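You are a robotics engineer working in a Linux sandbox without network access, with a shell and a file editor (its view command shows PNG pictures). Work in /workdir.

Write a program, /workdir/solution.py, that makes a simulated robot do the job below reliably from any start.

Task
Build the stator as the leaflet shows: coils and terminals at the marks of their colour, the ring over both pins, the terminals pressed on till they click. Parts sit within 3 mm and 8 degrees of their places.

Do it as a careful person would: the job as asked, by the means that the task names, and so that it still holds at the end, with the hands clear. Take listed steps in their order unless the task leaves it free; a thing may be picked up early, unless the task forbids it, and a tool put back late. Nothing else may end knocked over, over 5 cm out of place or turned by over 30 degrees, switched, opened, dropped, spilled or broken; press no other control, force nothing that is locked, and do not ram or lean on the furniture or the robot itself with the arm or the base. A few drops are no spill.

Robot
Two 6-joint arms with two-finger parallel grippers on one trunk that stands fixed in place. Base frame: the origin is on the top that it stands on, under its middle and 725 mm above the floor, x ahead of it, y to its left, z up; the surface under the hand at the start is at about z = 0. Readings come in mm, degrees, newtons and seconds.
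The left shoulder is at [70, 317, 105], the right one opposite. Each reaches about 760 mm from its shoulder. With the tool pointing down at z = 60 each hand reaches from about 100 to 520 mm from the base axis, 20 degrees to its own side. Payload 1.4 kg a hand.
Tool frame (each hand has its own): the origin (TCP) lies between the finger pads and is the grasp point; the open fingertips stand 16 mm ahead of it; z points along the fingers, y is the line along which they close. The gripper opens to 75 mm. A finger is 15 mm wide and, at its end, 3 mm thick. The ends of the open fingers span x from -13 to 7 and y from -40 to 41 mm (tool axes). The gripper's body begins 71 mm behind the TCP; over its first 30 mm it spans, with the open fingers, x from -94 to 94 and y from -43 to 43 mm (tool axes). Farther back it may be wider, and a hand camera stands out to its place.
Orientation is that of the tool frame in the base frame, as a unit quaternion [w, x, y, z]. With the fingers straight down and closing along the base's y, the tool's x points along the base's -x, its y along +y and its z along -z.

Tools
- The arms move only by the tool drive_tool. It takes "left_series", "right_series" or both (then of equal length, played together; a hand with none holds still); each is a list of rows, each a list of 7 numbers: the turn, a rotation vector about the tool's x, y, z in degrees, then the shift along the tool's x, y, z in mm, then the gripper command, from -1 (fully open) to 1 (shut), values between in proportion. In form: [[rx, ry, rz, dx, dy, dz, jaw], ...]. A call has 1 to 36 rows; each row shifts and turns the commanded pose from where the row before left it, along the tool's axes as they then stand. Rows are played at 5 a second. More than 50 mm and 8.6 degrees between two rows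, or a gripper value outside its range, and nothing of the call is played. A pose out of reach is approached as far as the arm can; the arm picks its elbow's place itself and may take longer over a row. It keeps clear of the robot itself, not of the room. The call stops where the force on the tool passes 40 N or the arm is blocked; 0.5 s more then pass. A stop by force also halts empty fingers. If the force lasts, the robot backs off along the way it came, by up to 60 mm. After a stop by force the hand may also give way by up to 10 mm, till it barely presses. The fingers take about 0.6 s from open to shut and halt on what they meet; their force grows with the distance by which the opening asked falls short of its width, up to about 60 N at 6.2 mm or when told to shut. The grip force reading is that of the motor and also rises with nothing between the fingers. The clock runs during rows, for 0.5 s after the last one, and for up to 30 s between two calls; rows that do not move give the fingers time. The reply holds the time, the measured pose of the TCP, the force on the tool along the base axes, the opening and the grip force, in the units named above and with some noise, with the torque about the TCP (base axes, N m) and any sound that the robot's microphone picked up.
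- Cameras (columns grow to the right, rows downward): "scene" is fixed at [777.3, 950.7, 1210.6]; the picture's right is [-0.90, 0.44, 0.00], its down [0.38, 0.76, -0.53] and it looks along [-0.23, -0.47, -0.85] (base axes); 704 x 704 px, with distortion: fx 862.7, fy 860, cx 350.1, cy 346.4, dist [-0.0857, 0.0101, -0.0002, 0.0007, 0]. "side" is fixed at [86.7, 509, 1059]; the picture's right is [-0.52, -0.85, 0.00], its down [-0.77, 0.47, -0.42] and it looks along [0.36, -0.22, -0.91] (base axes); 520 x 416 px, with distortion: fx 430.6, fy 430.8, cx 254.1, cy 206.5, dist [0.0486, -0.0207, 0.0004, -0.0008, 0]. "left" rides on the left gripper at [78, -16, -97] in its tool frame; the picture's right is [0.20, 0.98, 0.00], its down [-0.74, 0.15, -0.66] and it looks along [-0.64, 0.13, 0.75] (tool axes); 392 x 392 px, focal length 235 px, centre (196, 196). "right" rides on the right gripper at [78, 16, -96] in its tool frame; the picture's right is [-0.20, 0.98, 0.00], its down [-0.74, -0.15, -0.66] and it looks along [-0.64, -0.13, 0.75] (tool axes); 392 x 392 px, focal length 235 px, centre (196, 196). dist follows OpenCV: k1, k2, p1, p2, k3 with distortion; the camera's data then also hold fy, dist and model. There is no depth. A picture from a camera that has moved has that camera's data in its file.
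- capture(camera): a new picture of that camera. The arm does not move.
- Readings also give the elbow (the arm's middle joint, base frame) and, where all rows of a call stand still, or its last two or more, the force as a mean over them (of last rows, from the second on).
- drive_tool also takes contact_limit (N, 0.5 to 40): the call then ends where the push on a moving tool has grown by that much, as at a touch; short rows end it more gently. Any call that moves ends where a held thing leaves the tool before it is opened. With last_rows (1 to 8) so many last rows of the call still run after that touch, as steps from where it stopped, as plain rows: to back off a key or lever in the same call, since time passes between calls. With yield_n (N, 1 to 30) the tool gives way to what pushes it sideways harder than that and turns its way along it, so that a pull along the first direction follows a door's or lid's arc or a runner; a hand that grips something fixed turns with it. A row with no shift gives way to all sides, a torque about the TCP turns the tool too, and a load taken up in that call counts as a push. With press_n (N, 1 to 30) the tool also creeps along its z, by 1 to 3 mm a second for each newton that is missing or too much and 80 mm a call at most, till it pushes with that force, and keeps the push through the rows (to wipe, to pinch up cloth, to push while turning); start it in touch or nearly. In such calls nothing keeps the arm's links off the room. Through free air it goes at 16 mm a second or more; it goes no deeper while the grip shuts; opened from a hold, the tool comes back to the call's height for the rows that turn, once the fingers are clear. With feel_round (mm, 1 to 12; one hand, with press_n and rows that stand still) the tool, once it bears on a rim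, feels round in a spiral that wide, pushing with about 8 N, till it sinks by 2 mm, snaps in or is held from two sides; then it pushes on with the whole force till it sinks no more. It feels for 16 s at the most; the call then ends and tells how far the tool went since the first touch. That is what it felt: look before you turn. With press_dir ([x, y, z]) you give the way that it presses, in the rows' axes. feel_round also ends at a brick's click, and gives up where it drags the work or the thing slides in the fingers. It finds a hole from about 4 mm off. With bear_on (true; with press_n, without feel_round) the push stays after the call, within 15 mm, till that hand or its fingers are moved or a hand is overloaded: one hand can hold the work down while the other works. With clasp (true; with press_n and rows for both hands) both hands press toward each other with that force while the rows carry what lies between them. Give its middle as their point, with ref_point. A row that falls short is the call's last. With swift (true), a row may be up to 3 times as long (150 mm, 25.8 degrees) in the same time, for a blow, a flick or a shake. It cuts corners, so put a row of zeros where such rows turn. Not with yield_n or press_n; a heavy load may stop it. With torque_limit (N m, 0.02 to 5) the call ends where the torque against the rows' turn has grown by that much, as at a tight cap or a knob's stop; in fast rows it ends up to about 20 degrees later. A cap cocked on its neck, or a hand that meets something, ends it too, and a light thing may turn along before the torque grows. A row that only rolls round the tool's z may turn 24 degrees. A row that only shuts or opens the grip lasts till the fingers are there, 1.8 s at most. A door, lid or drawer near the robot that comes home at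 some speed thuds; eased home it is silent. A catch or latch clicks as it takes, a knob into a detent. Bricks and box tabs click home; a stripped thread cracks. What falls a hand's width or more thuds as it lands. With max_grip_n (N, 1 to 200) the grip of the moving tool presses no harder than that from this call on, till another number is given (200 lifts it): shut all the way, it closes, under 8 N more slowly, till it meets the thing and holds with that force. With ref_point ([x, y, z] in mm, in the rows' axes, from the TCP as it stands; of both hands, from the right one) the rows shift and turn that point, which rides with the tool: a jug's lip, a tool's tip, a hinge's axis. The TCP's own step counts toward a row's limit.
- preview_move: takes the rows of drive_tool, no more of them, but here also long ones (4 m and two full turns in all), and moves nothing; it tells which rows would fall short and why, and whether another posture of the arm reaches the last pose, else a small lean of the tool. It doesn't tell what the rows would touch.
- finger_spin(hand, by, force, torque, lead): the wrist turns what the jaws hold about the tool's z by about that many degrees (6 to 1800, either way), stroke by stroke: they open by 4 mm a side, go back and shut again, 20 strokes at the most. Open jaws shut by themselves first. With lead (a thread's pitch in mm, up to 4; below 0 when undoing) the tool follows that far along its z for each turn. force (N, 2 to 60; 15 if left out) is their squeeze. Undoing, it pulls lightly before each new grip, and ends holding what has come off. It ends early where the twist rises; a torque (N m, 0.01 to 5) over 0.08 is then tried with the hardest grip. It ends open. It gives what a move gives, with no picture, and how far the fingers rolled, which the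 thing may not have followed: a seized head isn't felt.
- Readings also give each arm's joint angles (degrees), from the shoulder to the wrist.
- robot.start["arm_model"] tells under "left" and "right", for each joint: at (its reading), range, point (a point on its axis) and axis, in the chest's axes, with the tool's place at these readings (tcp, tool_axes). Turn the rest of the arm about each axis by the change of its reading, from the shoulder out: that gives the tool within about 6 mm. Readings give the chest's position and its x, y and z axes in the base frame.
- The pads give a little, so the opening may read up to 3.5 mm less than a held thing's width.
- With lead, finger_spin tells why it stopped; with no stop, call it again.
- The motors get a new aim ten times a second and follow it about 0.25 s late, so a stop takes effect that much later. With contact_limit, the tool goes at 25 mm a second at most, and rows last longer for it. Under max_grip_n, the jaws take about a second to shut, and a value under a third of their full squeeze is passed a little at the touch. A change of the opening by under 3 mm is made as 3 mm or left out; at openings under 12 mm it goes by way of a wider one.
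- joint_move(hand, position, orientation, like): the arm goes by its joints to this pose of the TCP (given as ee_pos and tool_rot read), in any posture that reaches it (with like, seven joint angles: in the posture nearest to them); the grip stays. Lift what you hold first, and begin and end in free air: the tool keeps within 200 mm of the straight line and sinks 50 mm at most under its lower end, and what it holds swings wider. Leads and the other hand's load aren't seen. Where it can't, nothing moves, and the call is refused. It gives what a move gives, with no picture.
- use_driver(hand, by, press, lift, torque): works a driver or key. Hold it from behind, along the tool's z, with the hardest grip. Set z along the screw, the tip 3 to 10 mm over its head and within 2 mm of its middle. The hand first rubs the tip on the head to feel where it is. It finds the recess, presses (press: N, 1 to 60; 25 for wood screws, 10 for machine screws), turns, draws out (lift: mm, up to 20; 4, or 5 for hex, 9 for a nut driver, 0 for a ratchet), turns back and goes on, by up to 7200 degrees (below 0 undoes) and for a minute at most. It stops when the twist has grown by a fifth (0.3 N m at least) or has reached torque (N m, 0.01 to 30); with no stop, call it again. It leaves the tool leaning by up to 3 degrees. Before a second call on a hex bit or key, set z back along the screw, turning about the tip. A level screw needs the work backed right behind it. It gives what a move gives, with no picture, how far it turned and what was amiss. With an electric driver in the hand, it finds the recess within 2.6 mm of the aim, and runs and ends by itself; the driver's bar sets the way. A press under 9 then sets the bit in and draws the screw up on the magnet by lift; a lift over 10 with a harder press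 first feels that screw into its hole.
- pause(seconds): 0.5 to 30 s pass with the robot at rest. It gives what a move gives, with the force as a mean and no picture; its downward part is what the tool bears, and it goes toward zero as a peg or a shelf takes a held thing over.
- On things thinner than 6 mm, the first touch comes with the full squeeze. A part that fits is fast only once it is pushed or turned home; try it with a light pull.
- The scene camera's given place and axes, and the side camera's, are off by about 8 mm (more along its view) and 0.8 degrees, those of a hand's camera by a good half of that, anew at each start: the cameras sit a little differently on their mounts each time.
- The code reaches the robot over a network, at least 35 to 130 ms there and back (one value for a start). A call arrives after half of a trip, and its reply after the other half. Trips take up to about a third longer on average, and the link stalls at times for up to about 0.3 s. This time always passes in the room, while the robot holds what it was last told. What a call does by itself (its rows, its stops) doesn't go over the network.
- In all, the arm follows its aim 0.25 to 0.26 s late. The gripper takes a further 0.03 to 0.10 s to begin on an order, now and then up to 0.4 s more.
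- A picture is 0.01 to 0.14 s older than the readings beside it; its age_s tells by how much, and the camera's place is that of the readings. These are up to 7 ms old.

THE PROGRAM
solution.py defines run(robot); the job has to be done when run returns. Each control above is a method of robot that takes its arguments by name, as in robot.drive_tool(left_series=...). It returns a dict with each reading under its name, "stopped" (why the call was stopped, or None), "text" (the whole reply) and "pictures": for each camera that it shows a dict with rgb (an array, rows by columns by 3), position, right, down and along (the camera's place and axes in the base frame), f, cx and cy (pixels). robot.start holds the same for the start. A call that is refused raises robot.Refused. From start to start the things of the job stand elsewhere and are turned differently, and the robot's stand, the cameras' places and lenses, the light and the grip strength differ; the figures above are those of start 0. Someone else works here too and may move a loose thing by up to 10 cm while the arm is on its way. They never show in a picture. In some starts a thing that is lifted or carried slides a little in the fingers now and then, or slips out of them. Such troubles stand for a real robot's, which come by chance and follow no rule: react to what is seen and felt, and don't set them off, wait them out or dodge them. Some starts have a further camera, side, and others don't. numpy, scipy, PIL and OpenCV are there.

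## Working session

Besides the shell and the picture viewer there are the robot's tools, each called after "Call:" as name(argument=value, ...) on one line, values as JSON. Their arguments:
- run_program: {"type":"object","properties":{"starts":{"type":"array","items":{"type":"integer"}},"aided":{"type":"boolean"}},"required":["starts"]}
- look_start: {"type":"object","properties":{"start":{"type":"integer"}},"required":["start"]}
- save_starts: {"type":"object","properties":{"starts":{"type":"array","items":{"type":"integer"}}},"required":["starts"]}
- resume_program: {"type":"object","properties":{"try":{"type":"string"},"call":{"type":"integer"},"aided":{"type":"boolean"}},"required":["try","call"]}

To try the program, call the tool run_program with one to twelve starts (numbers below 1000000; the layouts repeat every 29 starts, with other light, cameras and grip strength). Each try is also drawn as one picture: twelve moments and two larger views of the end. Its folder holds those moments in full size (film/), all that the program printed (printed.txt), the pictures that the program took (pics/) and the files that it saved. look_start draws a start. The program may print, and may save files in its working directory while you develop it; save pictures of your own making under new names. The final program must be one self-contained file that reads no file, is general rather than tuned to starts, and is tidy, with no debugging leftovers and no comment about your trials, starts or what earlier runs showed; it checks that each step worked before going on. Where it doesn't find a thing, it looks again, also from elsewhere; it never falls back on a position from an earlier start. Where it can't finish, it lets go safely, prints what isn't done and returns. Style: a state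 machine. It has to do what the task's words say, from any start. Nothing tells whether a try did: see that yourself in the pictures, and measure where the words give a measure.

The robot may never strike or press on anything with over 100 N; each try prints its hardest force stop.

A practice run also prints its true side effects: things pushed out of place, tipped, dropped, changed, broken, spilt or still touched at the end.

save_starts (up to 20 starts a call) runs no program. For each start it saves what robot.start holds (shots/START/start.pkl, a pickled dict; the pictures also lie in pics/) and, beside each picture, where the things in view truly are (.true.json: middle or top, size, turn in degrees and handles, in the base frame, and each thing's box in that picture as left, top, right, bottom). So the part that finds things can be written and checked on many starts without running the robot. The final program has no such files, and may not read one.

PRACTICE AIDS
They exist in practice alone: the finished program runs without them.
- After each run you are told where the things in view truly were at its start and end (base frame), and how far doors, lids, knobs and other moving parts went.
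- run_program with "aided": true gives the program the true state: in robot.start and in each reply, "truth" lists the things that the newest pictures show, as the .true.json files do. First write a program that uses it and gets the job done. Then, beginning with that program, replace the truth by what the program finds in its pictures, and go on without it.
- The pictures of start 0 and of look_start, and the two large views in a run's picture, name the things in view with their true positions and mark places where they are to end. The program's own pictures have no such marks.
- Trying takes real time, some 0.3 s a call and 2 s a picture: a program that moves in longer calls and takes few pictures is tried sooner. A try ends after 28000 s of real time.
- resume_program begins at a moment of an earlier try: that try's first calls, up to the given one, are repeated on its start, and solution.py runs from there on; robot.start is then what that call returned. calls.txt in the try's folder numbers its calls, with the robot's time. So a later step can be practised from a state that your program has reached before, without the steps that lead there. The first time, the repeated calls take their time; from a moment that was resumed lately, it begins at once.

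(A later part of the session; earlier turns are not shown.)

```bash
cd /workdir; ls; wc -l src/*.py; cat src/a_geometry.py src/b_shape.py src/c_models.py
```

```text
dev
pics
runs
shots
solution.py
src
start0
v
    91 src/a_geometry.py
    82 src/b_shape.py
   100 src/c_models.py
   241 src/d_view.py
    67 src/e_kinematics.py
   162 src/f_arm.py
   191 src/g_finding.py
   133 src/h_world.py
   285 src/i_planning.py
   278 src/j_worker.py
   443 src/k_job.py
  2073 total
"""Builds the stator: twelve coils into the housing, the ring over its pins, three terminals onto the ring.

Lengths are in mm and angles in degrees. A pose is a 4 x 4 matrix, in the base frame unless said otherwise.
"""
import copy
import heapq
import itertools
import re
from contextlib import suppress
from dataclasses import dataclass, replace
from functools import cached_property, lru_cache

import cv2
import numpy as np
from scipy.optimize import least_squares
from scipy.spatial import ConvexHull
from scipy.spatial.transform import Rotation

# ---------------------------------------------------------------------------------------------- geometry

X, Y, Z = np.eye(3)
norm = np.linalg.norm


def turn(vector):
    """The pose that turns by a rotation vector."""
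    pose = np.eye(4)
    pose[:3, :3] = cv2.Rodrigues(np.radians(np.asarray(vector, float)))[0]
    return pose


def shift(vector):
    pose = np.eye(4)
    pose[:3, 3] = vector
    return pose


def inverse(pose):
    return np.linalg.inv(pose)


def apply(pose, points):
    return np.asarray(points, float) @ pose[:3, :3].T + pose[:3, 3]


def rotation_vector(pose):
    return Rotation.from_matrix(pose[:3, :3]).as_rotvec(degrees=True)


def nudge(pose, step):
    """Shifts a pose by step[:3] and turns it about its own origin by step[3:], both in the outer axes."""
    result = turn(step[3:]) @ pose
    result[:3, 3] = pose[:3, 3] + step[:3]
    return result


def difference(pose, origin):
    """The step that nudges origin into pose."""
    return np.r_[pose[:3, 3] - origin[:3, 3], rotation_vector(pose @ inverse(origin))]


def between(start, end, share):
    return nudge(start, share * difference(end, start))


def raised(pose, height):
    return shift(height * Z) @ pose


def bearing(vector):
    return np.degrees(np.arctan2(vector[1], vector[0]))


def polar(radius, angle, z=0.0):
    return np.array([radius * np.cos(np.radians(angle)), radius * np.sin(np.radians(angle)), z])


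def angle_between(a, b):
    return np.degrees(np.arccos(np.clip(a @ b / norm(a) / norm(b), -1, 1)))


def wrap(angle):
    return (angle + 180) % 360 - 180


def ramp(value, zero, one):
    return np.clip((value - zero) / (one - zero), 0, 1)


def grid(*axes):
    return np.stack(np.meshgrid(*axes), -1).astype(float)
# ---------------------------------------------------------------------------------------------- shapes

RED, YELLOW, BLUE, COPPER, GREY, DARK, BRASS, TABLE, NOTHING = range(9)
COLOURS = {RED: "red", YELLOW: "yellow", BLUE: "blue"}


class Shape:
    """A rigid body made of convex blocks, each given by its corners and its material."""

    def __init__(self, blocks, spacing=1.5):
        self.blocks = [(np.asarray(corners, float), material) for corners, material in blocks]
        self.spacing = spacing
        self.materials = np.array([material for _, material in blocks])
        self.corners = np.vstack([corners for corners, _ in self.blocks])
        self.radius = norm(self.corners, axis=1).max()
        self.hulls = [ConvexHull(corners) for corners, _ in self.blocks]
        faces = [np.unique(hull.equations.round(4) + 0.0, axis=0) for hull in self.hulls]
        most = max(map(len, faces))
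        self.planes = np.array([np.resize(planes, (most, 4)) for planes in faces], np.float32)
        self.middles = np.array([(corners.min(0) + corners.max(0)) / 2 for corners, _ in self.blocks])
        self.radii = np.array([norm(corners - middle, axis=1).max() for (corners, _), middle in zip(self.blocks, self.middles)])

    @cached_property
    def edges(self):
        """Points along the edges that lie in no other block, with the edge's direction, its faces' normals and its material."""
        rows = []
        for (corners, material), hull in zip(self.blocks, self.hulls):
            for face, neighbours in enumerate(hull.neighbors):
                for opposite, other in enumerate(neighbours):
                    normals = hull.equations[[face, other], :3]
                    if other > face and normals[0] @ normals[1] < 0.9999:
                        a, b = corners[np.delete(hull.simplices[face], opposite)]
                        count = max(1, round(norm(b - a) / self.spacing))
                        rows += [[a + (b - a) * (k + 0.5) / count, (b - a) / norm(b - a), *normals, [material] * 3] for k in range(count)]
        rows = np.array(rows)
        return rows[self.distance(rows[:, 0]) > -0.05]

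    def distance(self, points):
        """How far the points lie outside the body at least; below zero inside it."""
        heights = points.astype(np.float32) @ self.planes[..., :3].reshape(-1, 3).T + self.planes[..., 3].ravel()
        return heights.reshape(len(points), *self.planes.shape[:2]).max(2).min(1)

    def cast(self, origin, rays):
        """Range, material and normal where each unit ray first meets the body."""
        ranges, materials, normals = np.full(len(rays), np.inf), np.full(len(rays), NOTHING), np.zeros((len(rays), 3))
        offsets = self.middles - origin
        ray, block = np.nonzero(rays @ offsets.T > np.sqrt(np.maximum((offsets ** 2).sum(1) - self.radii ** 2, 0)))
        planes = self.planes[block]
        slope = np.einsum("nfk,nk->nf", planes[..., :3], rays[ray].astype(np.float32))
        slope[slope == 0] = 1e-9
        crossing = -(self.planes[..., :3] @ origin + self.planes[..., 3]).astype(np.float32)[block] / slope
        entries = np.where(slope < 0, crossing, -np.inf)
        entry = entries.max(1)
        hits = np.flatnonzero((entry > 0) & (entry < np.where(slope > 0, crossing, np.inf).min(1)))
        hits = hits[np.argsort(-entry[hits])]
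        ranges[ray[hits]] = entry[hits]
        materials[ray[hits]] = self.materials[block[hits]]
        normals[ray[hits]] = planes[hits, entries[hits].argmax(1), :3]
        return ranges, materials, normals


def prism(outline, low, high):
    return [[x, y, z] for x, y in outline for z in (low, high)]


def box(x0, x1, y0, y1, z0, z1):
    return prism(itertools.product((x0, x1), (y0, y1)), z0, z1)


def mirrored(outline):
    """An outline together with its mirror image in y; points on the axis are kept once."""
    return [*outline, *((x, -y) for x, y in outline if y)]


def cylinder(radius, low, high, centre=(0, 0), sides=16):
    return prism([polar(radius, 360 * k / sides)[:2] + centre[:2] for k in range(sides)], low, high)


def annulus(inner, outer, low, high, material, sides=36):
    angles = np.linspace(0, 360, sides + 1)
    return [(prism([polar(radius, angle)[:2] for radius in (inner, outer) for angle in pair], low, high), material)
            for pair in zip(angles, angles[1:])]
# ---------------------------------------------------------------------------------------------- the parts

FLOOR, RIM, COIL_TOP, PIN_TOP, RING_TOP, POST_TOP = 20.0, 59.0, 71.0, 85.0, 82.7, 97.0
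SOCKET_DEPTH = 12.0
PINS = (-15, -135)
POSTS = {RED: 50, YELLOW: 90, BLUE: 130}


def slot_colour(slot):
    return slot // 2 % 3


def turned_blocks(angle, blocks):
    return [(apply(turn(angle * Z), corners), material) for corners, material in blocks]


@lru_cache(None)
def housing_shape():
    """Its origin is on the table under its middle; x points to the first red mark."""
    def wall(outline):
        return prism(outline(0), FLOOR, RIM - 0.9) + [[x, y, RIM] for x, y in outline(0.9)], GREY

    def flank(side):
        return wall(lambda cut: [(65.5 + 0.7 * cut, side * (3.9 + cut)), (70.4 + cut, side * (6.4 + 1.3 * cut)), (77.05, side * 8.2),
                                 polar(77.5, side * 15)[:2], polar(65.8 + cut, side * 15)[:2]])

    back = wall(lambda cut: mirrored([(70.4 + cut, 6.4 + 1.3 * cut), (77.05, 8.2), (77.5, 0)]))
    blocks = annulus(30.3, 72, 10, FLOOR, GREY, 24)
    for slot in range(12):
        mark = box(71.9, 76.9, -7.95, 7.95, RIM - 1, RIM + 0.3), slot_colour(slot)
        blocks += turned_blocks(30 * slot, [flank(1), flank(-1), back, mark])
    return Shape(blocks, 2.5)


@lru_cache(None)
def labels_shape():
    """The marks run on down the housing's outside."""
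    return Shape([block for slot in range(12) for block in turned_blocks(30 * slot, [(box(76, 78.5, -9, 9, RIM - 19, RIM - 2), slot_colour(slot))])])


@lru_cache(None)
def pins_shape():
    return Shape([(cylinder(2.4, RIM, PIN_TOP - 2, polar(71.5, angle), 8) + cylinder(1.4, RIM, PIN_TOP, polar(71.5, angle), 8), GREY)
                  for angle in PINS])


@lru_cache(None)
def coil_shape(colour):
    """x points to the dovetail and z to the end with the rib."""
    winding = [[x, y * (half - cut), z * height] for x, half in ((-12.5, 8), (2.1, 12)) for cut, height in ((0, 17), (5, 22.5))
               for y in (-1, 1) for z in (-1, 1)]
    return Shape([(box(-14.5, -12.5, -9.65, 9.65, -25.5, 25.5), colour), (box(2.1, 4.1, -14.4, 14.4, -25.5, 25.5), colour),
                  (box(-12.5, 2.1, -2.75, 2.75, 22.5, 25.5), colour), (winding, COPPER),
                  (box(-17.5, -14.5, -8.9, 8.9, -16, 13.2), GREY),
                  (prism(mirrored([(4.1, 14.7), (10.4, 16.3), (12.5, 3.2)]), -16, 13.2), GREY),
                  (prism(mirrored([(12.5, 3.2), (17.5, 5.6)]), -16, 13.2), GREY)])


@lru_cache(None)
def ring_shape():
    """Its origin is in the middle of its underside, and its axes are the housing's when it is in place."""
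    outside = [polar(7, angle)[:2] + [71.5, 0] for angle in range(-90, 91, 30)] + [(58, y) for y in np.linspace(9.4, -9.4, 5)]
    hole = [polar(3.2, angle)[:2] + [71.5, 0] for angle in range(-90, 270, 30)]
    ear = [(prism([outside[k - 1], outside[k], hole[k - 1], hole[k]], 0, 5.7), GREY) for k in range(12)]
    top = RING_TOP - COIL_TOP
    blocks = annulus(40.1, 62, 0, top, GREY, 48) + [block for angle in PINS for block in turned_blocks(angle, ear)]
    for colour, angle in POSTS.items():
        blocks += [(cylinder(9.25, top - 1, top + 0.4, polar(51, angle)), colour),
                   (cylinder(2.5, top, POST_TOP - COIL_TOP, polar(51, angle), 8), BRASS)]
    return Shape(blocks, 2.0)


@lru_cache(None)
def terminal_shape(colour):
    """z points from the socket to the brass tip."""
    return Shape([(cylinder(7.6, -14, 7.1, sides=20), colour), (cylinder(2.2, 7.1, 14, sides=8), BRASS)], 1.2)


@lru_cache(200)
def finger_shape(width):
    """Both fingers in the tool frame. A level gives z, the front and back x, and the inner and outer y."""
    levels = [(16, 6.5, -5.35, 0, 2.94), (-10, 6.6, -28.4, 0.74, 7.47), (-25, 6.8, -40.5, 1.77, 13.4), (-45, 6.3, -65, 3.2, 22.4)]
    blocks = []
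    for side in (-1, 1):
        cuts = [[[x, side * (width / 2 + y), level[0]] for x in level[1:3] for y in level[3:]] for level in levels]
        blocks += [(lower + upper, DARK) for lower, upper in zip(cuts, cuts[1:])]
    return Shape(blocks)


@lru_cache(None)
def gripper_shape():
    """What carries the fingers."""
    return Shape([(box(-94, 8, -46, 46, -101, -66), DARK), (box(-80, 8, -62, 62, -66, -45), DARK)])


@lru_cache(None)
def leaflet_shape(margin=0):
    """Its origin is in the middle of its foot, and x points to the reader."""
    section = ((margin, 0), (margin - 150, 260 + margin), (-190 - margin, 0))
    return Shape([([[x, y, z] for x, z in section for y in (-208 - margin, 208 + margin)], DARK)])
```

```bash
cd /workdir; cat src/d_view.py src/e_kinematics.py src/f_arm.py
```

```text
# ---------------------------------------------------------------------------------------------- pictures


class View:
    """A picture with its camera's pose, and the bodies known to stand in it as (shape, pose) pairs."""

    def __init__(self, picture, pose=None, bodies=()):
        self.rgb = np.asarray(picture["rgb"], np.float32)
        self.focal = np.array([picture["f"], picture.get("fy", picture["f"])])
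        self.centre = np.array([picture["cx"], picture["cy"]]) - 0.5
        self.dist = np.array(picture.get("dist", np.zeros(5)), float)
        self.pose = stated_pose(picture) if pose is None else pose
        self.bodies = list(bodies)

    def among(self, bodies):
        """The same view with further bodies in it."""
        view = copy.copy(self)
        view.likeness, view.bodies = self.likeness, self.bodies + list(bodies)
        return view

    def moved(self, motion):
        view = self.among([])
        view.pose, view.bodies = motion @ self.pose, [(shape, motion @ pose) for shape, pose in self.bodies]
        return view

    def project(self, points):
        local = apply(inverse(self.pose), points)
        flat = local[..., :2] / np.maximum(local[..., 2:], 1)
        square = np.minimum((flat ** 2).sum(-1, keepdims=True), 2)
        pixels = flat * (1 + square * (self.dist[0] + square * self.dist[1])) * self.focal + self.centre
        return np.where(local[..., 2:] > 1, pixels, -1e4)

    def rays(self, pixels):
        bent = flat = (np.asarray(pixels, float) - self.centre) / self.focal
        for _ in range(4 * self.dist.any()):
            square = (flat ** 2).sum(-1, keepdims=True)
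            flat = bent / (1 + square * (self.dist[0] + square * self.dist[1]))
        rays = np.concatenate([flat, np.ones_like(flat[..., :1])], -1) @ self.pose[:3, :3].T
        return rays / norm(rays, axis=-1, keepdims=True)

    def at_height(self, pixels, z):
        rays = self.rays(pixels)
        return self.pose[:3, 3] + rays * (z - self.pose[2, 3]) / np.minimum(rays[..., 2:], -1e-3)

    def inside(self, pixels, margin=0):
        return ((pixels >= margin) & (pixels <= np.array(self.rgb.shape[1::-1]) - 1 - margin)).all(-1)

    def cast(self, shape, pose, pixels):
        back = inverse(pose)
        return shape.cast(apply(back, self.pose[:3, 3]), self.rays(pixels) @ back[:3, :3].T)

    def scale(self, point):
        """Pixels to the mm at a point."""
        return self.focal[0] / max(apply(inverse(self.pose), point)[2], 1)

    def free_range(self, pixels):
        """How far each pixel sees before a known body is in the way."""
        ranges, rays = np.full(len(pixels), np.inf), self.rays(pixels)
        for shape, pose in self.bodies:
            back = inverse(pose)
            eye, local = apply(back, self.pose[:3, 3]), rays @ back[:3, :3].T
            near = np.flatnonzero(norm(np.cross(local, eye), axis=1) < shape.radius)
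            if len(near):
                ranges[near] = np.minimum(ranges[near], shape.cast(eye, local[near])[0])
        return ranges

    def uncovered(self, materials=range(NOTHING)):
        """For each pixel, 1 where no known block of these materials lies in it or next to it, else 0."""
        covered = np.zeros(self.rgb.shape[:2], np.uint8)
        for shape, pose in self.bodies:
            for corners, material in shape.blocks:
                pixels = self.project(apply(pose, corners)) if material in materials else np.zeros((0, 2))
                pixels = pixels[pixels[:, 0] != -1e4].clip(-3000, 3000)
                if len(pixels) > 2:
                    cv2.fillConvexPoly(covered, cv2.convexHull(np.int32(pixels.round())), 1)
        return np.float32(1 - cv2.dilate(covered, np.ones((7, 7))))

    def shows(self, points, margin=0):
        """Which points lie in the picture with nothing known before them."""
        pixels = self.project(points)
        seen = self.inside(pixels, margin)
        seen[seen] = self.free_range(pixels[seen]) > norm(points[seen] - self.pose[:3, 3], axis=1) - 2
        return seen

    @cached_property
    def likeness(self):
        """For each pixel, from 0 to 1, how much it looks like each material."""
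        rgb = cv2.GaussianBlur(self.rgb, (0, 0), 0.5)
        hue, _, value = np.moveaxis(cv2.cvtColor(rgb, cv2.COLOR_RGB2HSV), -1, 0)
        colour = (value - rgb.min(-1)) / (value + 12)

        def hues(middle, half, soft):
            return ramp(abs(wrap(hue - middle)), half + soft, half)

        green = ramp(np.log(cv2.GaussianBlur(rgb, (0, 0), 0.8) + 10) @ np.float32([-0.5, 1, -0.5]), 0.05, 0.1) * hues(130, 50, 20)
        usual = np.percentile(value[green > 0.5], 60) if (green > 0.5).sum() > 2000 else 140
        table = green * ramp(value, 0.5 * usual, 0.65 * usual)
        grey = ramp(colour, 0.38, 0.26) * (1 - table)
        return np.stack([hues(-2, 11, 6) * ramp(colour, 0.22, 0.38), hues(50, 9, 6) * ramp(colour, 0.26, 0.42),
                         hues(222, 14, 10) * ramp(colour, 0.18, 0.34), hues(26, 12, 6) * ramp(colour, 0.25, 0.4),
                         grey, grey * ramp(value, 170, 110), hues(42, 18, 10) * ramp(colour, 0.1, 0.25), table,
                         np.ones_like(hue)], -1).astype(np.float32)


def stated_pose(picture):
    pose = shift(picture["position"])
    pose[:3, :3] = Rotation.from_matrix(np.transpose([picture["right"], picture["down"], picture["along"]])).as_matrix()
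    return pose


def sample(image, pixels):
    pixels = np.asarray(pixels, np.float32)
    return cv2.remap(image, pixels[..., 0], pixels[..., 1], cv2.INTER_LINEAR)


def visible_edges(view, shape, pose):
    """The edge points of a shape that the view shows: place, pixel, normal in the picture, material on either side."""
    points, directions, first, second, own = np.moveaxis(shape.edges, 1, 0)
    eye = apply(inverse(pose), view.pose[:3, 3])
    facing = [((eye - points) * normals).sum(1) > 0 for normals in (first, second)]
    keep = ((facing[0] != facing[1]) | (facing[0] & ((first * second).sum(1) < 0.8))) & ~np.isin(own[:, 0], (COPPER, BRASS))
    points, directions = points[keep], directions[keep]
    pixels = view.project(apply(pose, points))
    along = view.project(apply(pose, points + 0.1 * directions)) - pixels
    length = norm(along, axis=1) / 0.1
    keep = view.inside(pixels, 4) & (length > 0.1)
    points, pixels, length = points[keep], pixels[keep], length[keep]
    normals = along[keep][:, ::-1] * [-10, 10] / length[:, None]
    ranges = norm(points - eye, axis=1)
    slack = 0.02 * ranges
    sides = [view.cast(shape, pose, pixels + side * 0.4 * normals) for side in (-1, 1)]
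    (range0, material0, normal0), (range1, material1, normal1) = sides
    nearest = np.minimum(range0, range1)
    keep = (abs(nearest - ranges) < slack) & ((material0 != material1) | ((normal0 * normal1).sum(1) < 0.8)
                                              | (np.maximum(range0, range1) > nearest + 6))
    for side in (-2, 2):
        keep[keep] = view.free_range((pixels + side * normals)[keep]) > (ranges - slack)[keep]
    return points[keep], pixels[keep], normals[keep], np.c_[material0, material1][keep], (length * shape.spacing)[keep]


def measure_edges(view, shape, pose, reach):
    """Finds the picture's edge within reach pixels of each visible edge point: point, normal, place on it, weight."""
    points, pixels, normals, materials, lengths = visible_edges(view, shape, pose)
    if not len(points):
        return points, normals, np.zeros(0), np.zeros(0), 0.0
    steps = np.arange(-reach - 1.5, reach + 1.6, 0.5)
    line = pixels[:, None] + steps[:, None] * normals[:, None]
    sideways = 0.8 * normals[:, None, ::-1] * [-1, 1]
    profile = sum(sample(view.rgb, line + side * sideways) for side in (-1, 0, 1)) / 3
    slope = norm(profile[:, 2:] - profile[:, :-2], axis=-1)[:, 1:-1]
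    looks = np.concatenate([sample(np.ascontiguousarray(view.likeness[..., k:k + 3]), line) for k in (0, 3, 6)], -1)
    index = np.arange(len(points))
    before, after = looks[index, :-6, materials[:, 0]], looks[index, 6:, materials[:, 1]]
    agreement = (0.1 + before) * (0.1 + after)
    for side, (own, beyond) in enumerate(((0, np.s_[6:]), (1, np.s_[:-6]))):
        coloured = (materials[:, own] <= BLUE) & (materials[:, 1 - side] != materials[:, own])
        agreement[coloured] *= 1.1 - 0.8 * looks[index, beyond, materials[:, own]][coloured]
    peaks = (slope[:, 1:-1] >= slope[:, :-2]) & (slope[:, 1:-1] > slope[:, 2:])
    contrast = slope[:, 1:-1] / (profile[:, 3:-3].mean(-1) + 30)
    quality = peaks * agreement * contrast ** 2 / (contrast ** 2 + 0.2 ** 2)
    best = (quality * np.exp(-0.5 * (steps[3:-3] / reach) ** 2)).argmax(1)
    low, middle, high = (slope[index, best + k] for k in range(3))
    offset = steps[3:-3][best] + 0.25 * np.clip((low - high) / np.minimum(low - 2 * middle + high, -1e-3), -1, 1)
    spans = np.minimum(lengths / 2, 1)
    return points, normals, (pixels * normals).sum(1) + offset, np.minimum(quality[index, best], 1) * spans, spans.sum()


def fit_pose(shots, pose, sigma, reaches=(5, 3, 2, 1.5), prior=None):
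    """Refines a pose by the edges in shots, which are (view, shape) pairs; sigma says how far it may lie from prior.

    Returns the pose, the share of the expected edges that were found on it, and their length in pixels.
    """
    prior = pose if prior is None else prior
    stiffness = np.diag(1 / np.asarray(sigma, float) ** 2)
    share = length = 0.0
    for reach in reaches:
        found = [(view, *measure_edges(view, shape, pose, reach)) for view, shape in shots]
        expected = sum(item[-1] for item in found)
        if expected < 5:
            return pose, 0.0, 0.0
        for scale in reach * np.array([0.7, 0.4, 0.3, 0.3]):
            matrix, pull, length = stiffness.copy(), stiffness @ difference(prior, pose), 0.0
            for view, points, normals, places, weights, _ in found:
                world = apply(pose, points)
                local = apply(inverse(view.pose), world)
                errors = places - (view.project(world) * normals).sum(1)
                scaled = normals * view.focal / local[:, 2:]
                gradient = np.c_[scaled, -(scaled * local[:, :2]).sum(1) / local[:, 2]] @ view.pose[:3, :3].T
                jacobian = np.c_[gradient, np.radians(np.cross(world - pose[:3, 3], gradient))]
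                trust = weights / (1 + (errors / scale) ** 2) ** 2 / max(0.7, scale) ** 2
                matrix += jacobian.T @ (jacobian * trust[:, None])
                pull += jacobian.T @ (trust * errors)
                length += weights @ np.exp(-0.5 * (errors / 0.7) ** 2)
            pose = nudge(pose, np.linalg.solve(matrix, pull))
        share = length / expected
    return pose, share, 2 * length


MATERIAL_WEIGHTS = np.array([1, 1, 1, 0.6, 0.4, 0.4, 0.6, 0, 0])


def match(view, shape, poses, reach):
    """Slides a shape's picture about by up to reach mm, for each of several poses at one place.

    Returns (score, pose) pairs, the best first. The score is the area in mm2 that looks as it should.
    """
    place = poses[0][:3, 3]
    scale = min(view.scale(place), 4)
    step = np.clip(shape.radius * scale / 13, 1, 4)
    half, spare = int(1.15 * shape.radius * scale / step) + 1, int(reach * scale / step) + 1
    middle = view.project(place)
    span = np.arange(-half - spare, half + spare + 1) * step
    window = middle + grid(span, span)
    pixels = window[spare:-spare, spare:-spare]
    clear = view.free_range(window.reshape(-1, 2)).reshape(window.shape[:2]) > norm(place - view.pose[:3, 3]) - 10
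    looks = {}
    for material in np.unique(shape.materials):
        likeness = sample(cv2.GaussianBlur(view.likeness[..., material], (0, 0), step / 2.5), window)
        looks[material] = np.float32((2 * likeness - 0.8) * MATERIAL_WEIGHTS[material] * (clear & view.inside(window)))
    found = []
    for pose in poses:
        materials = view.cast(shape, pose, pixels.reshape(-1, 2))[1].reshape(pixels.shape[:2])
        scores = sum(cv2.matchTemplate(look, np.float32(materials == material), cv2.TM_CCORR) for material, look in looks.items())
        row, column = np.unravel_index(scores.argmax(), scores.shape)
        ray = view.rays(middle + step * (np.array([column, row]) - spare))
        offset = place - view.pose[:3, 3]
        distance = offset[2] / ray[2] if ray[2] < -0.4 else norm(offset)
        found.append((scores.max() * (step / scale) ** 2, shift(distance * ray - offset) @ pose))
    return sorted(found, key=lambda item: -item[0])


def colour_agreement(view, shape, pose):
    """The share of a shape's visible coloured faces that look their colour."""
    span = np.linspace(-1, 1, 61) * 1.15 * shape.radius * view.scale(pose[:3, 3])
    pixels = (view.project(pose[:3, 3]) + grid(span, span)).reshape(-1, 2)
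    pixels = pixels[view.inside(pixels)]
    ranges, materials, _ = view.cast(shape, pose, pixels)
    keep = materials <= BLUE
    keep[keep] = view.free_range(pixels[keep]) > ranges[keep] - 2
    columns, rows = pixels[keep].round().astype(int).T
    return view.likeness[rows, columns, materials[keep]].sum() / (keep.sum() + 3)
# ---------------------------------------------------------------------------------------------- kinematics

LOWEST = np.array([-148, -88, 2, -88, -88, -118.0])
HIGHEST = np.array([148, 118, 175, 88, 88, 118.0])
JOINT_AXES = (2, 1, 1, 1, 0, 2)
JOINT_ZEROS = (0, 0, 90, 90, 0, 0)
LINKS = ([20, 0, 0], [0, 0, 264], [245, 0, 60], [0, 0, -74], [0, 0, 0])
FLIP = np.diag([-1.0, 1, -1, 1])
TOOL = FLIP @ shift([44, 0, 166.3])
MASSES = ((1, 1.5, [0, 0, 132]), (2, 1.0, [122, 0, 30]), (3, 0.45, [0, 0, -37]), (4, 0.4, [0, 0, 0]), (5, 0.7, [-5, 0, -70]))


def spin(axis, angles):
    """Turns about one coordinate axis, for any array of angles."""
    angles = np.radians(angles)
    poses = np.tile(np.eye(4), (*np.shape(angles), 1, 1))
    a, b = (axis + 1) % 3, (axis + 2) % 3
    poses[..., a, a] = poses[..., b, b] = np.cos(angles)
    poses[..., b, a], poses[..., a, b] = np.sin(angles), -np.sin(angles)
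    return poses


def link_poses(base, joints):
    poses = [np.eye(4)]
    for k, offset in enumerate((base, *LINKS)):
        poses.append(poses[-1] @ shift(offset) @ spin(JOINT_AXES[k], joints[..., k] - JOINT_ZEROS[k]))
    return poses[1:]


def tool_pose(base, joints):
    return link_poses(base, joints)[-1] @ TOOL


def solve_joints(base, poses):
    """The joint angles that give tool poses, not a number where the arm is too short."""
    wrist = shift(-base) @ poses @ inverse(TOOL)
    swing = np.degrees(np.arctan2(wrist[..., 1, 3], wrist[..., 0, 3]))
    wrist = spin(2, -swing) @ wrist
    pitch = np.arctan2(wrist[..., 0, 2], wrist[..., 2, 2])
    x = wrist[..., 0, 3] - LINKS[3][2] * np.sin(pitch) - LINKS[0][0]
    z = wrist[..., 2, 3] - LINKS[3][2] * np.cos(pitch)
    upper, fore = norm(LINKS[1]), norm(LINKS[2])
    cosine = (x ** 2 + z ** 2 - upper ** 2 - fore ** 2) / (2 * upper * fore)
    bend = np.arccos(np.where(abs(cosine) <= 1, cosine, np.nan))
    shoulder = np.arctan2(x, z) - np.arctan2(fore * np.sin(bend), upper + fore * cosine)
    elbow = bend + np.arctan2(LINKS[2][2], LINKS[2][0])
    rest = [shoulder, elbow, pitch + np.pi - shoulder - elbow, np.arcsin(np.clip(-wrist[..., 1, 2], -1, 1)),
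            np.arctan2(wrist[..., 1, 0], wrist[..., 1, 1])]
    return np.stack([swing, *np.degrees(rest)], -1)


def slack(joints):
    """How many degrees the joints stay from their nearest limit; the elbow's is the straight arm."""
    room = np.minimum(joints - LOWEST, HIGHEST - joints)
    room[..., 2] = np.minimum(room[..., 2], joints[..., 2] - 18)
    return np.nan_to_num(room.min(-1), nan=-99)


def gravity_torques(base, joints):
    links = link_poses(base, joints)
    torques = np.zeros(np.shape(joints))
    for link, mass, middle in MASSES:
        place = (links[link] @ [*middle, 1])[..., :3]
        for k in range(1, link + 1):
            lever = np.cross(links[k][..., :3, JOINT_AXES[k]], place - links[k][..., :3, 3])
            torques[..., k] -= 0.00981 * mass * lever[..., 2]
    return torques
# ---------------------------------------------------------------------------------------------- the arm

# What makes the camera lie elsewhere than it is read: the joints' offsets, their sag per N m, the camera's seat.
USUAL_ERRORS = np.array([0, 0, 0, 0, 0, 0, 0, 0.05, 0.14, 0.95, 0.4, 0, 0, 0, 0, 0, 0, 0.0])
ERROR_SPREAD = np.array([0.3, 2, 2, 2, 2, 2, 0.01, 0.06, 0.08, 0.3, 0.3, 0.01, 5, 5, 5, 0.4, 0.4, 0.4])


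class Arm:
    """One arm with its camera. It is driven by joint angles as the motors read them, and learns where these truly lead."""

    def __init__(self, robot, side):
        self.robot, self.side = robot, side
        self.base = np.array([60, 300.0 if side == "left" else -300.0, 105])
        self.reply = robot.start
        self.aim = self.joints
        self.jaw = -1.0
        self.mount = inverse(tool_pose(self.base, self.joints)) @ stated_pose(robot.start["pictures"][side])
        self.eye = self.mount
        self.errors = USUAL_ERRORS
        self.sightings, self.barred = [], []
        self.clicks = 0
        self.adrift = False

    def read(self, name):
        return np.array(self.reply[f"{self.side}_{name}"], float)

    @property
    def joints(self):
        pose = shift(self.read("ee_pos"))
        pose[:3, :3] = Rotation.from_quat(np.roll(self.read("tool_rot"), -1)).as_matrix()
        return solve_joints(self.base, pose)

    @property
    def width(self):
        return float(self.read("width"))

    @property
    def span(self):
        """The opening for which the fingers need room in the rows to come."""
        return max(self.width, 37.6 * (1 - self.jaw))

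    @property
    def pose(self):
        return self.hand_pose(self.joints)

    def camera_pose(self, joints, errors=None, torques=None):
        errors = self.errors if errors is None else errors
        torques = gravity_torques(self.base, joints) if torques is None else torques
        return tool_pose(self.base, joints + errors[:6] + errors[6:12] * torques) @ nudge(self.mount, errors[12:])

    def hand_pose(self, joints):
        return self.camera_pose(joints) @ inverse(self.eye)

    def joints_for(self, poses):
        true = solve_joints(self.base, poses @ self.eye @ inverse(nudge(self.mount, self.errors[12:])))
        return true - self.errors[:6] - self.errors[6:12] * gravity_torques(self.base, true - self.errors[:6])

    def look(self):
        picture = self.robot.capture(camera=self.side)["pictures"][self.side]
        view = View(picture)
        view.joints, view.width = solve_joints(self.base, view.pose @ inverse(self.mount)), self.width
        return self.placed(view)

    def placed(self, view):
        """A view of this arm's camera, placed by what is known now."""
        view.pose = self.camera_pose(view.joints)
        view.hand = view.pose @ inverse(self.eye)
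        view.bodies = [(finger_shape(round(view.width)), view.hand), (gripper_shape(), view.hand)]
        return view

    def calibrate(self, housing):
        """Fits the errors and the level housing's pose to the sightings, which are (joints, housing as the camera saw it)."""
        joints, seen = map(np.array, zip(*self.sightings))
        torques = gravity_torques(self.base, joints)
        rim = shift(RIM * Z)

        def moved(values):
            return nudge(housing, np.array([*values[18:20], 0, 0, 0, values[20]]))

        def misses(values):
            gaps = inverse(moved(values) @ rim) @ self.camera_pose(joints, values[:18], torques) @ seen @ rim
            turns = Rotation.from_matrix(gaps[:, :3, :3]).as_rotvec(degrees=True)
            return np.r_[gaps[:, :3, 3].ravel() / 0.5, turns.ravel() / 0.25, (values[:18] - USUAL_ERRORS) / ERROR_SPREAD]

        values = least_squares(misses, np.r_[self.errors, 0, 0, 0], loss="soft_l1", f_scale=2, x_scale="jac", max_nfev=30).x
        self.errors = values[:18]
        return moved(values)

    def calibrate_fingers(self, views):
        """Finds the fingers in the camera's pictures."""
        shots = [(view.among([]), finger_shape(round(view.width, 1))) for view in views]
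        span = np.arange(-14, 14.1, 1.5)
        offsets = grid(span, span, span[::2]).reshape(-1, 3) @ self.mount[:3, :3].T
        scores = 0
        for view, shape in shots:
            view.pose, view.bodies = self.mount, [(gripper_shape(), shift(14 * Z))]
            points, _, normals, materials, _ = visible_edges(view, shape, np.eye(4))
            outline = np.flatnonzero((materials == NOTHING).any(1))[::4]
            outward = (normals * np.where(materials[:, :1] == DARK, 1, -1))[outline]
            light = cv2.GaussianBlur(np.log(view.rgb.max(-1) + 20), (0, 0), 2)
            slope = sample(np.dstack(np.gradient(light)[::-1]), view.project(points[outline] + offsets[:, None]))
            scores = scores + np.clip((slope * outward).sum(-1), -0.03, 0.08).mean(1)
        fingers, share, _ = fit_pose(shots, shift(offsets[scores.argmax()]), [5, 5, 5, 0.4, 0.4, 0.4], (4, 3, 2, 1.5), np.eye(4))
        self.eye = inverse(fingers) @ self.mount
        return share

    def drive(self, path, mm=40, **options):
        """Plays a path of joint angles, in rows of at most mm. Returns why it stopped early, or None."""
        aims = [self.aim]
        for goal in path:
            line = tool_pose(self.base, np.linspace(aims[-1], goal, 9))
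            steps = np.array([difference(b, a) for a, b in zip(line, line[1:])])
            count = int(8 * max(norm(steps[:, :3], axis=1).max() / mm, norm(steps[:, 3:], axis=1).max() / 8.2)) + 1
            aims += list(np.linspace(aims[-1], goal, count + 1)[1:])
        for first in range(0, len(aims) - 1, 36):
            stopped = self.play(np.array(aims[first:first + 37]), options)
            if stopped:
                return stopped
        return None

    def play(self, aims, options):
        """Plays one call's rows from the first aim on, unless the robot would keep its arm from one of them."""
        poses = tool_pose(self.base, aims)
        rows = [[*rotation_vector(move).tolist(), *move[:3, 3].tolist(), self.jaw] for move in inverse(poses[:-1]) @ poses[1:]]
        series = {f"{self.side}_series": rows}
        short = np.ptp(aims, axis=0).max() > 3 and re.search(r"fall short: row (\d+)", self.robot.preview_move(**series)["text"])
        if short:
            self.barred.append(aims[int(short[1])])
            return "a posture is barred"
        self.reply = self.robot.drive_tool(**series, **options)
        lines = self.reply["text"].splitlines()
        self.clicks += any("snap" in line or "click" in line for line in lines if line.startswith("heard"))
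        stopped = self.reply["stopped"] or next((line for line in lines if "out of reach" in line), None)
        self.aim = aims[-1]
        if stopped or "press_n" in options:
            self.aim, self.adrift = self.joints, True
        if stopped and "row's line" in stopped:
            line = np.linspace(aims[:-1], aims[1:], 20).reshape(-1, 6)
            self.aim = line[norm(tool_pose(self.base, line)[:, :3, 3] - self.read("ee_pos"), axis=1).argmin()]
        return stopped

    def anchor(self):
        """Rows go on from the robot's own aim. Where that isn't known exactly, a move to the spot sets it anew."""
        if self.adrift:
            pose = tool_pose(self.base, self.aim)
            with suppress(self.robot.Refused):
                self.reply = self.robot.joint_move(hand=self.side, position=pose[:3, 3].tolist(), like=self.read("joint angles").tolist(),
                                                   orientation=np.roll(Rotation.from_matrix(pose[:3, :3]).as_quat(), 1).tolist())
                self.adrift = False

    def open_to(self, width):
        """Sets the opening for the rows to come."""
        self.jaw = float(np.clip(1 - width / 37.6, -1, 1))

    def grip(self, width):
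        self.open_to(width)
        self.drive([self.aim] * 4)


def shaken(joints, rows=8):
    """A path that trembles about joint angles less and less, which frees the joints from their friction."""
    return [joints + np.array([1, 1, -1, 1, -1, 1]) * (1 - row / rows) * (-1) ** row for row in range(rows + 1)]
```

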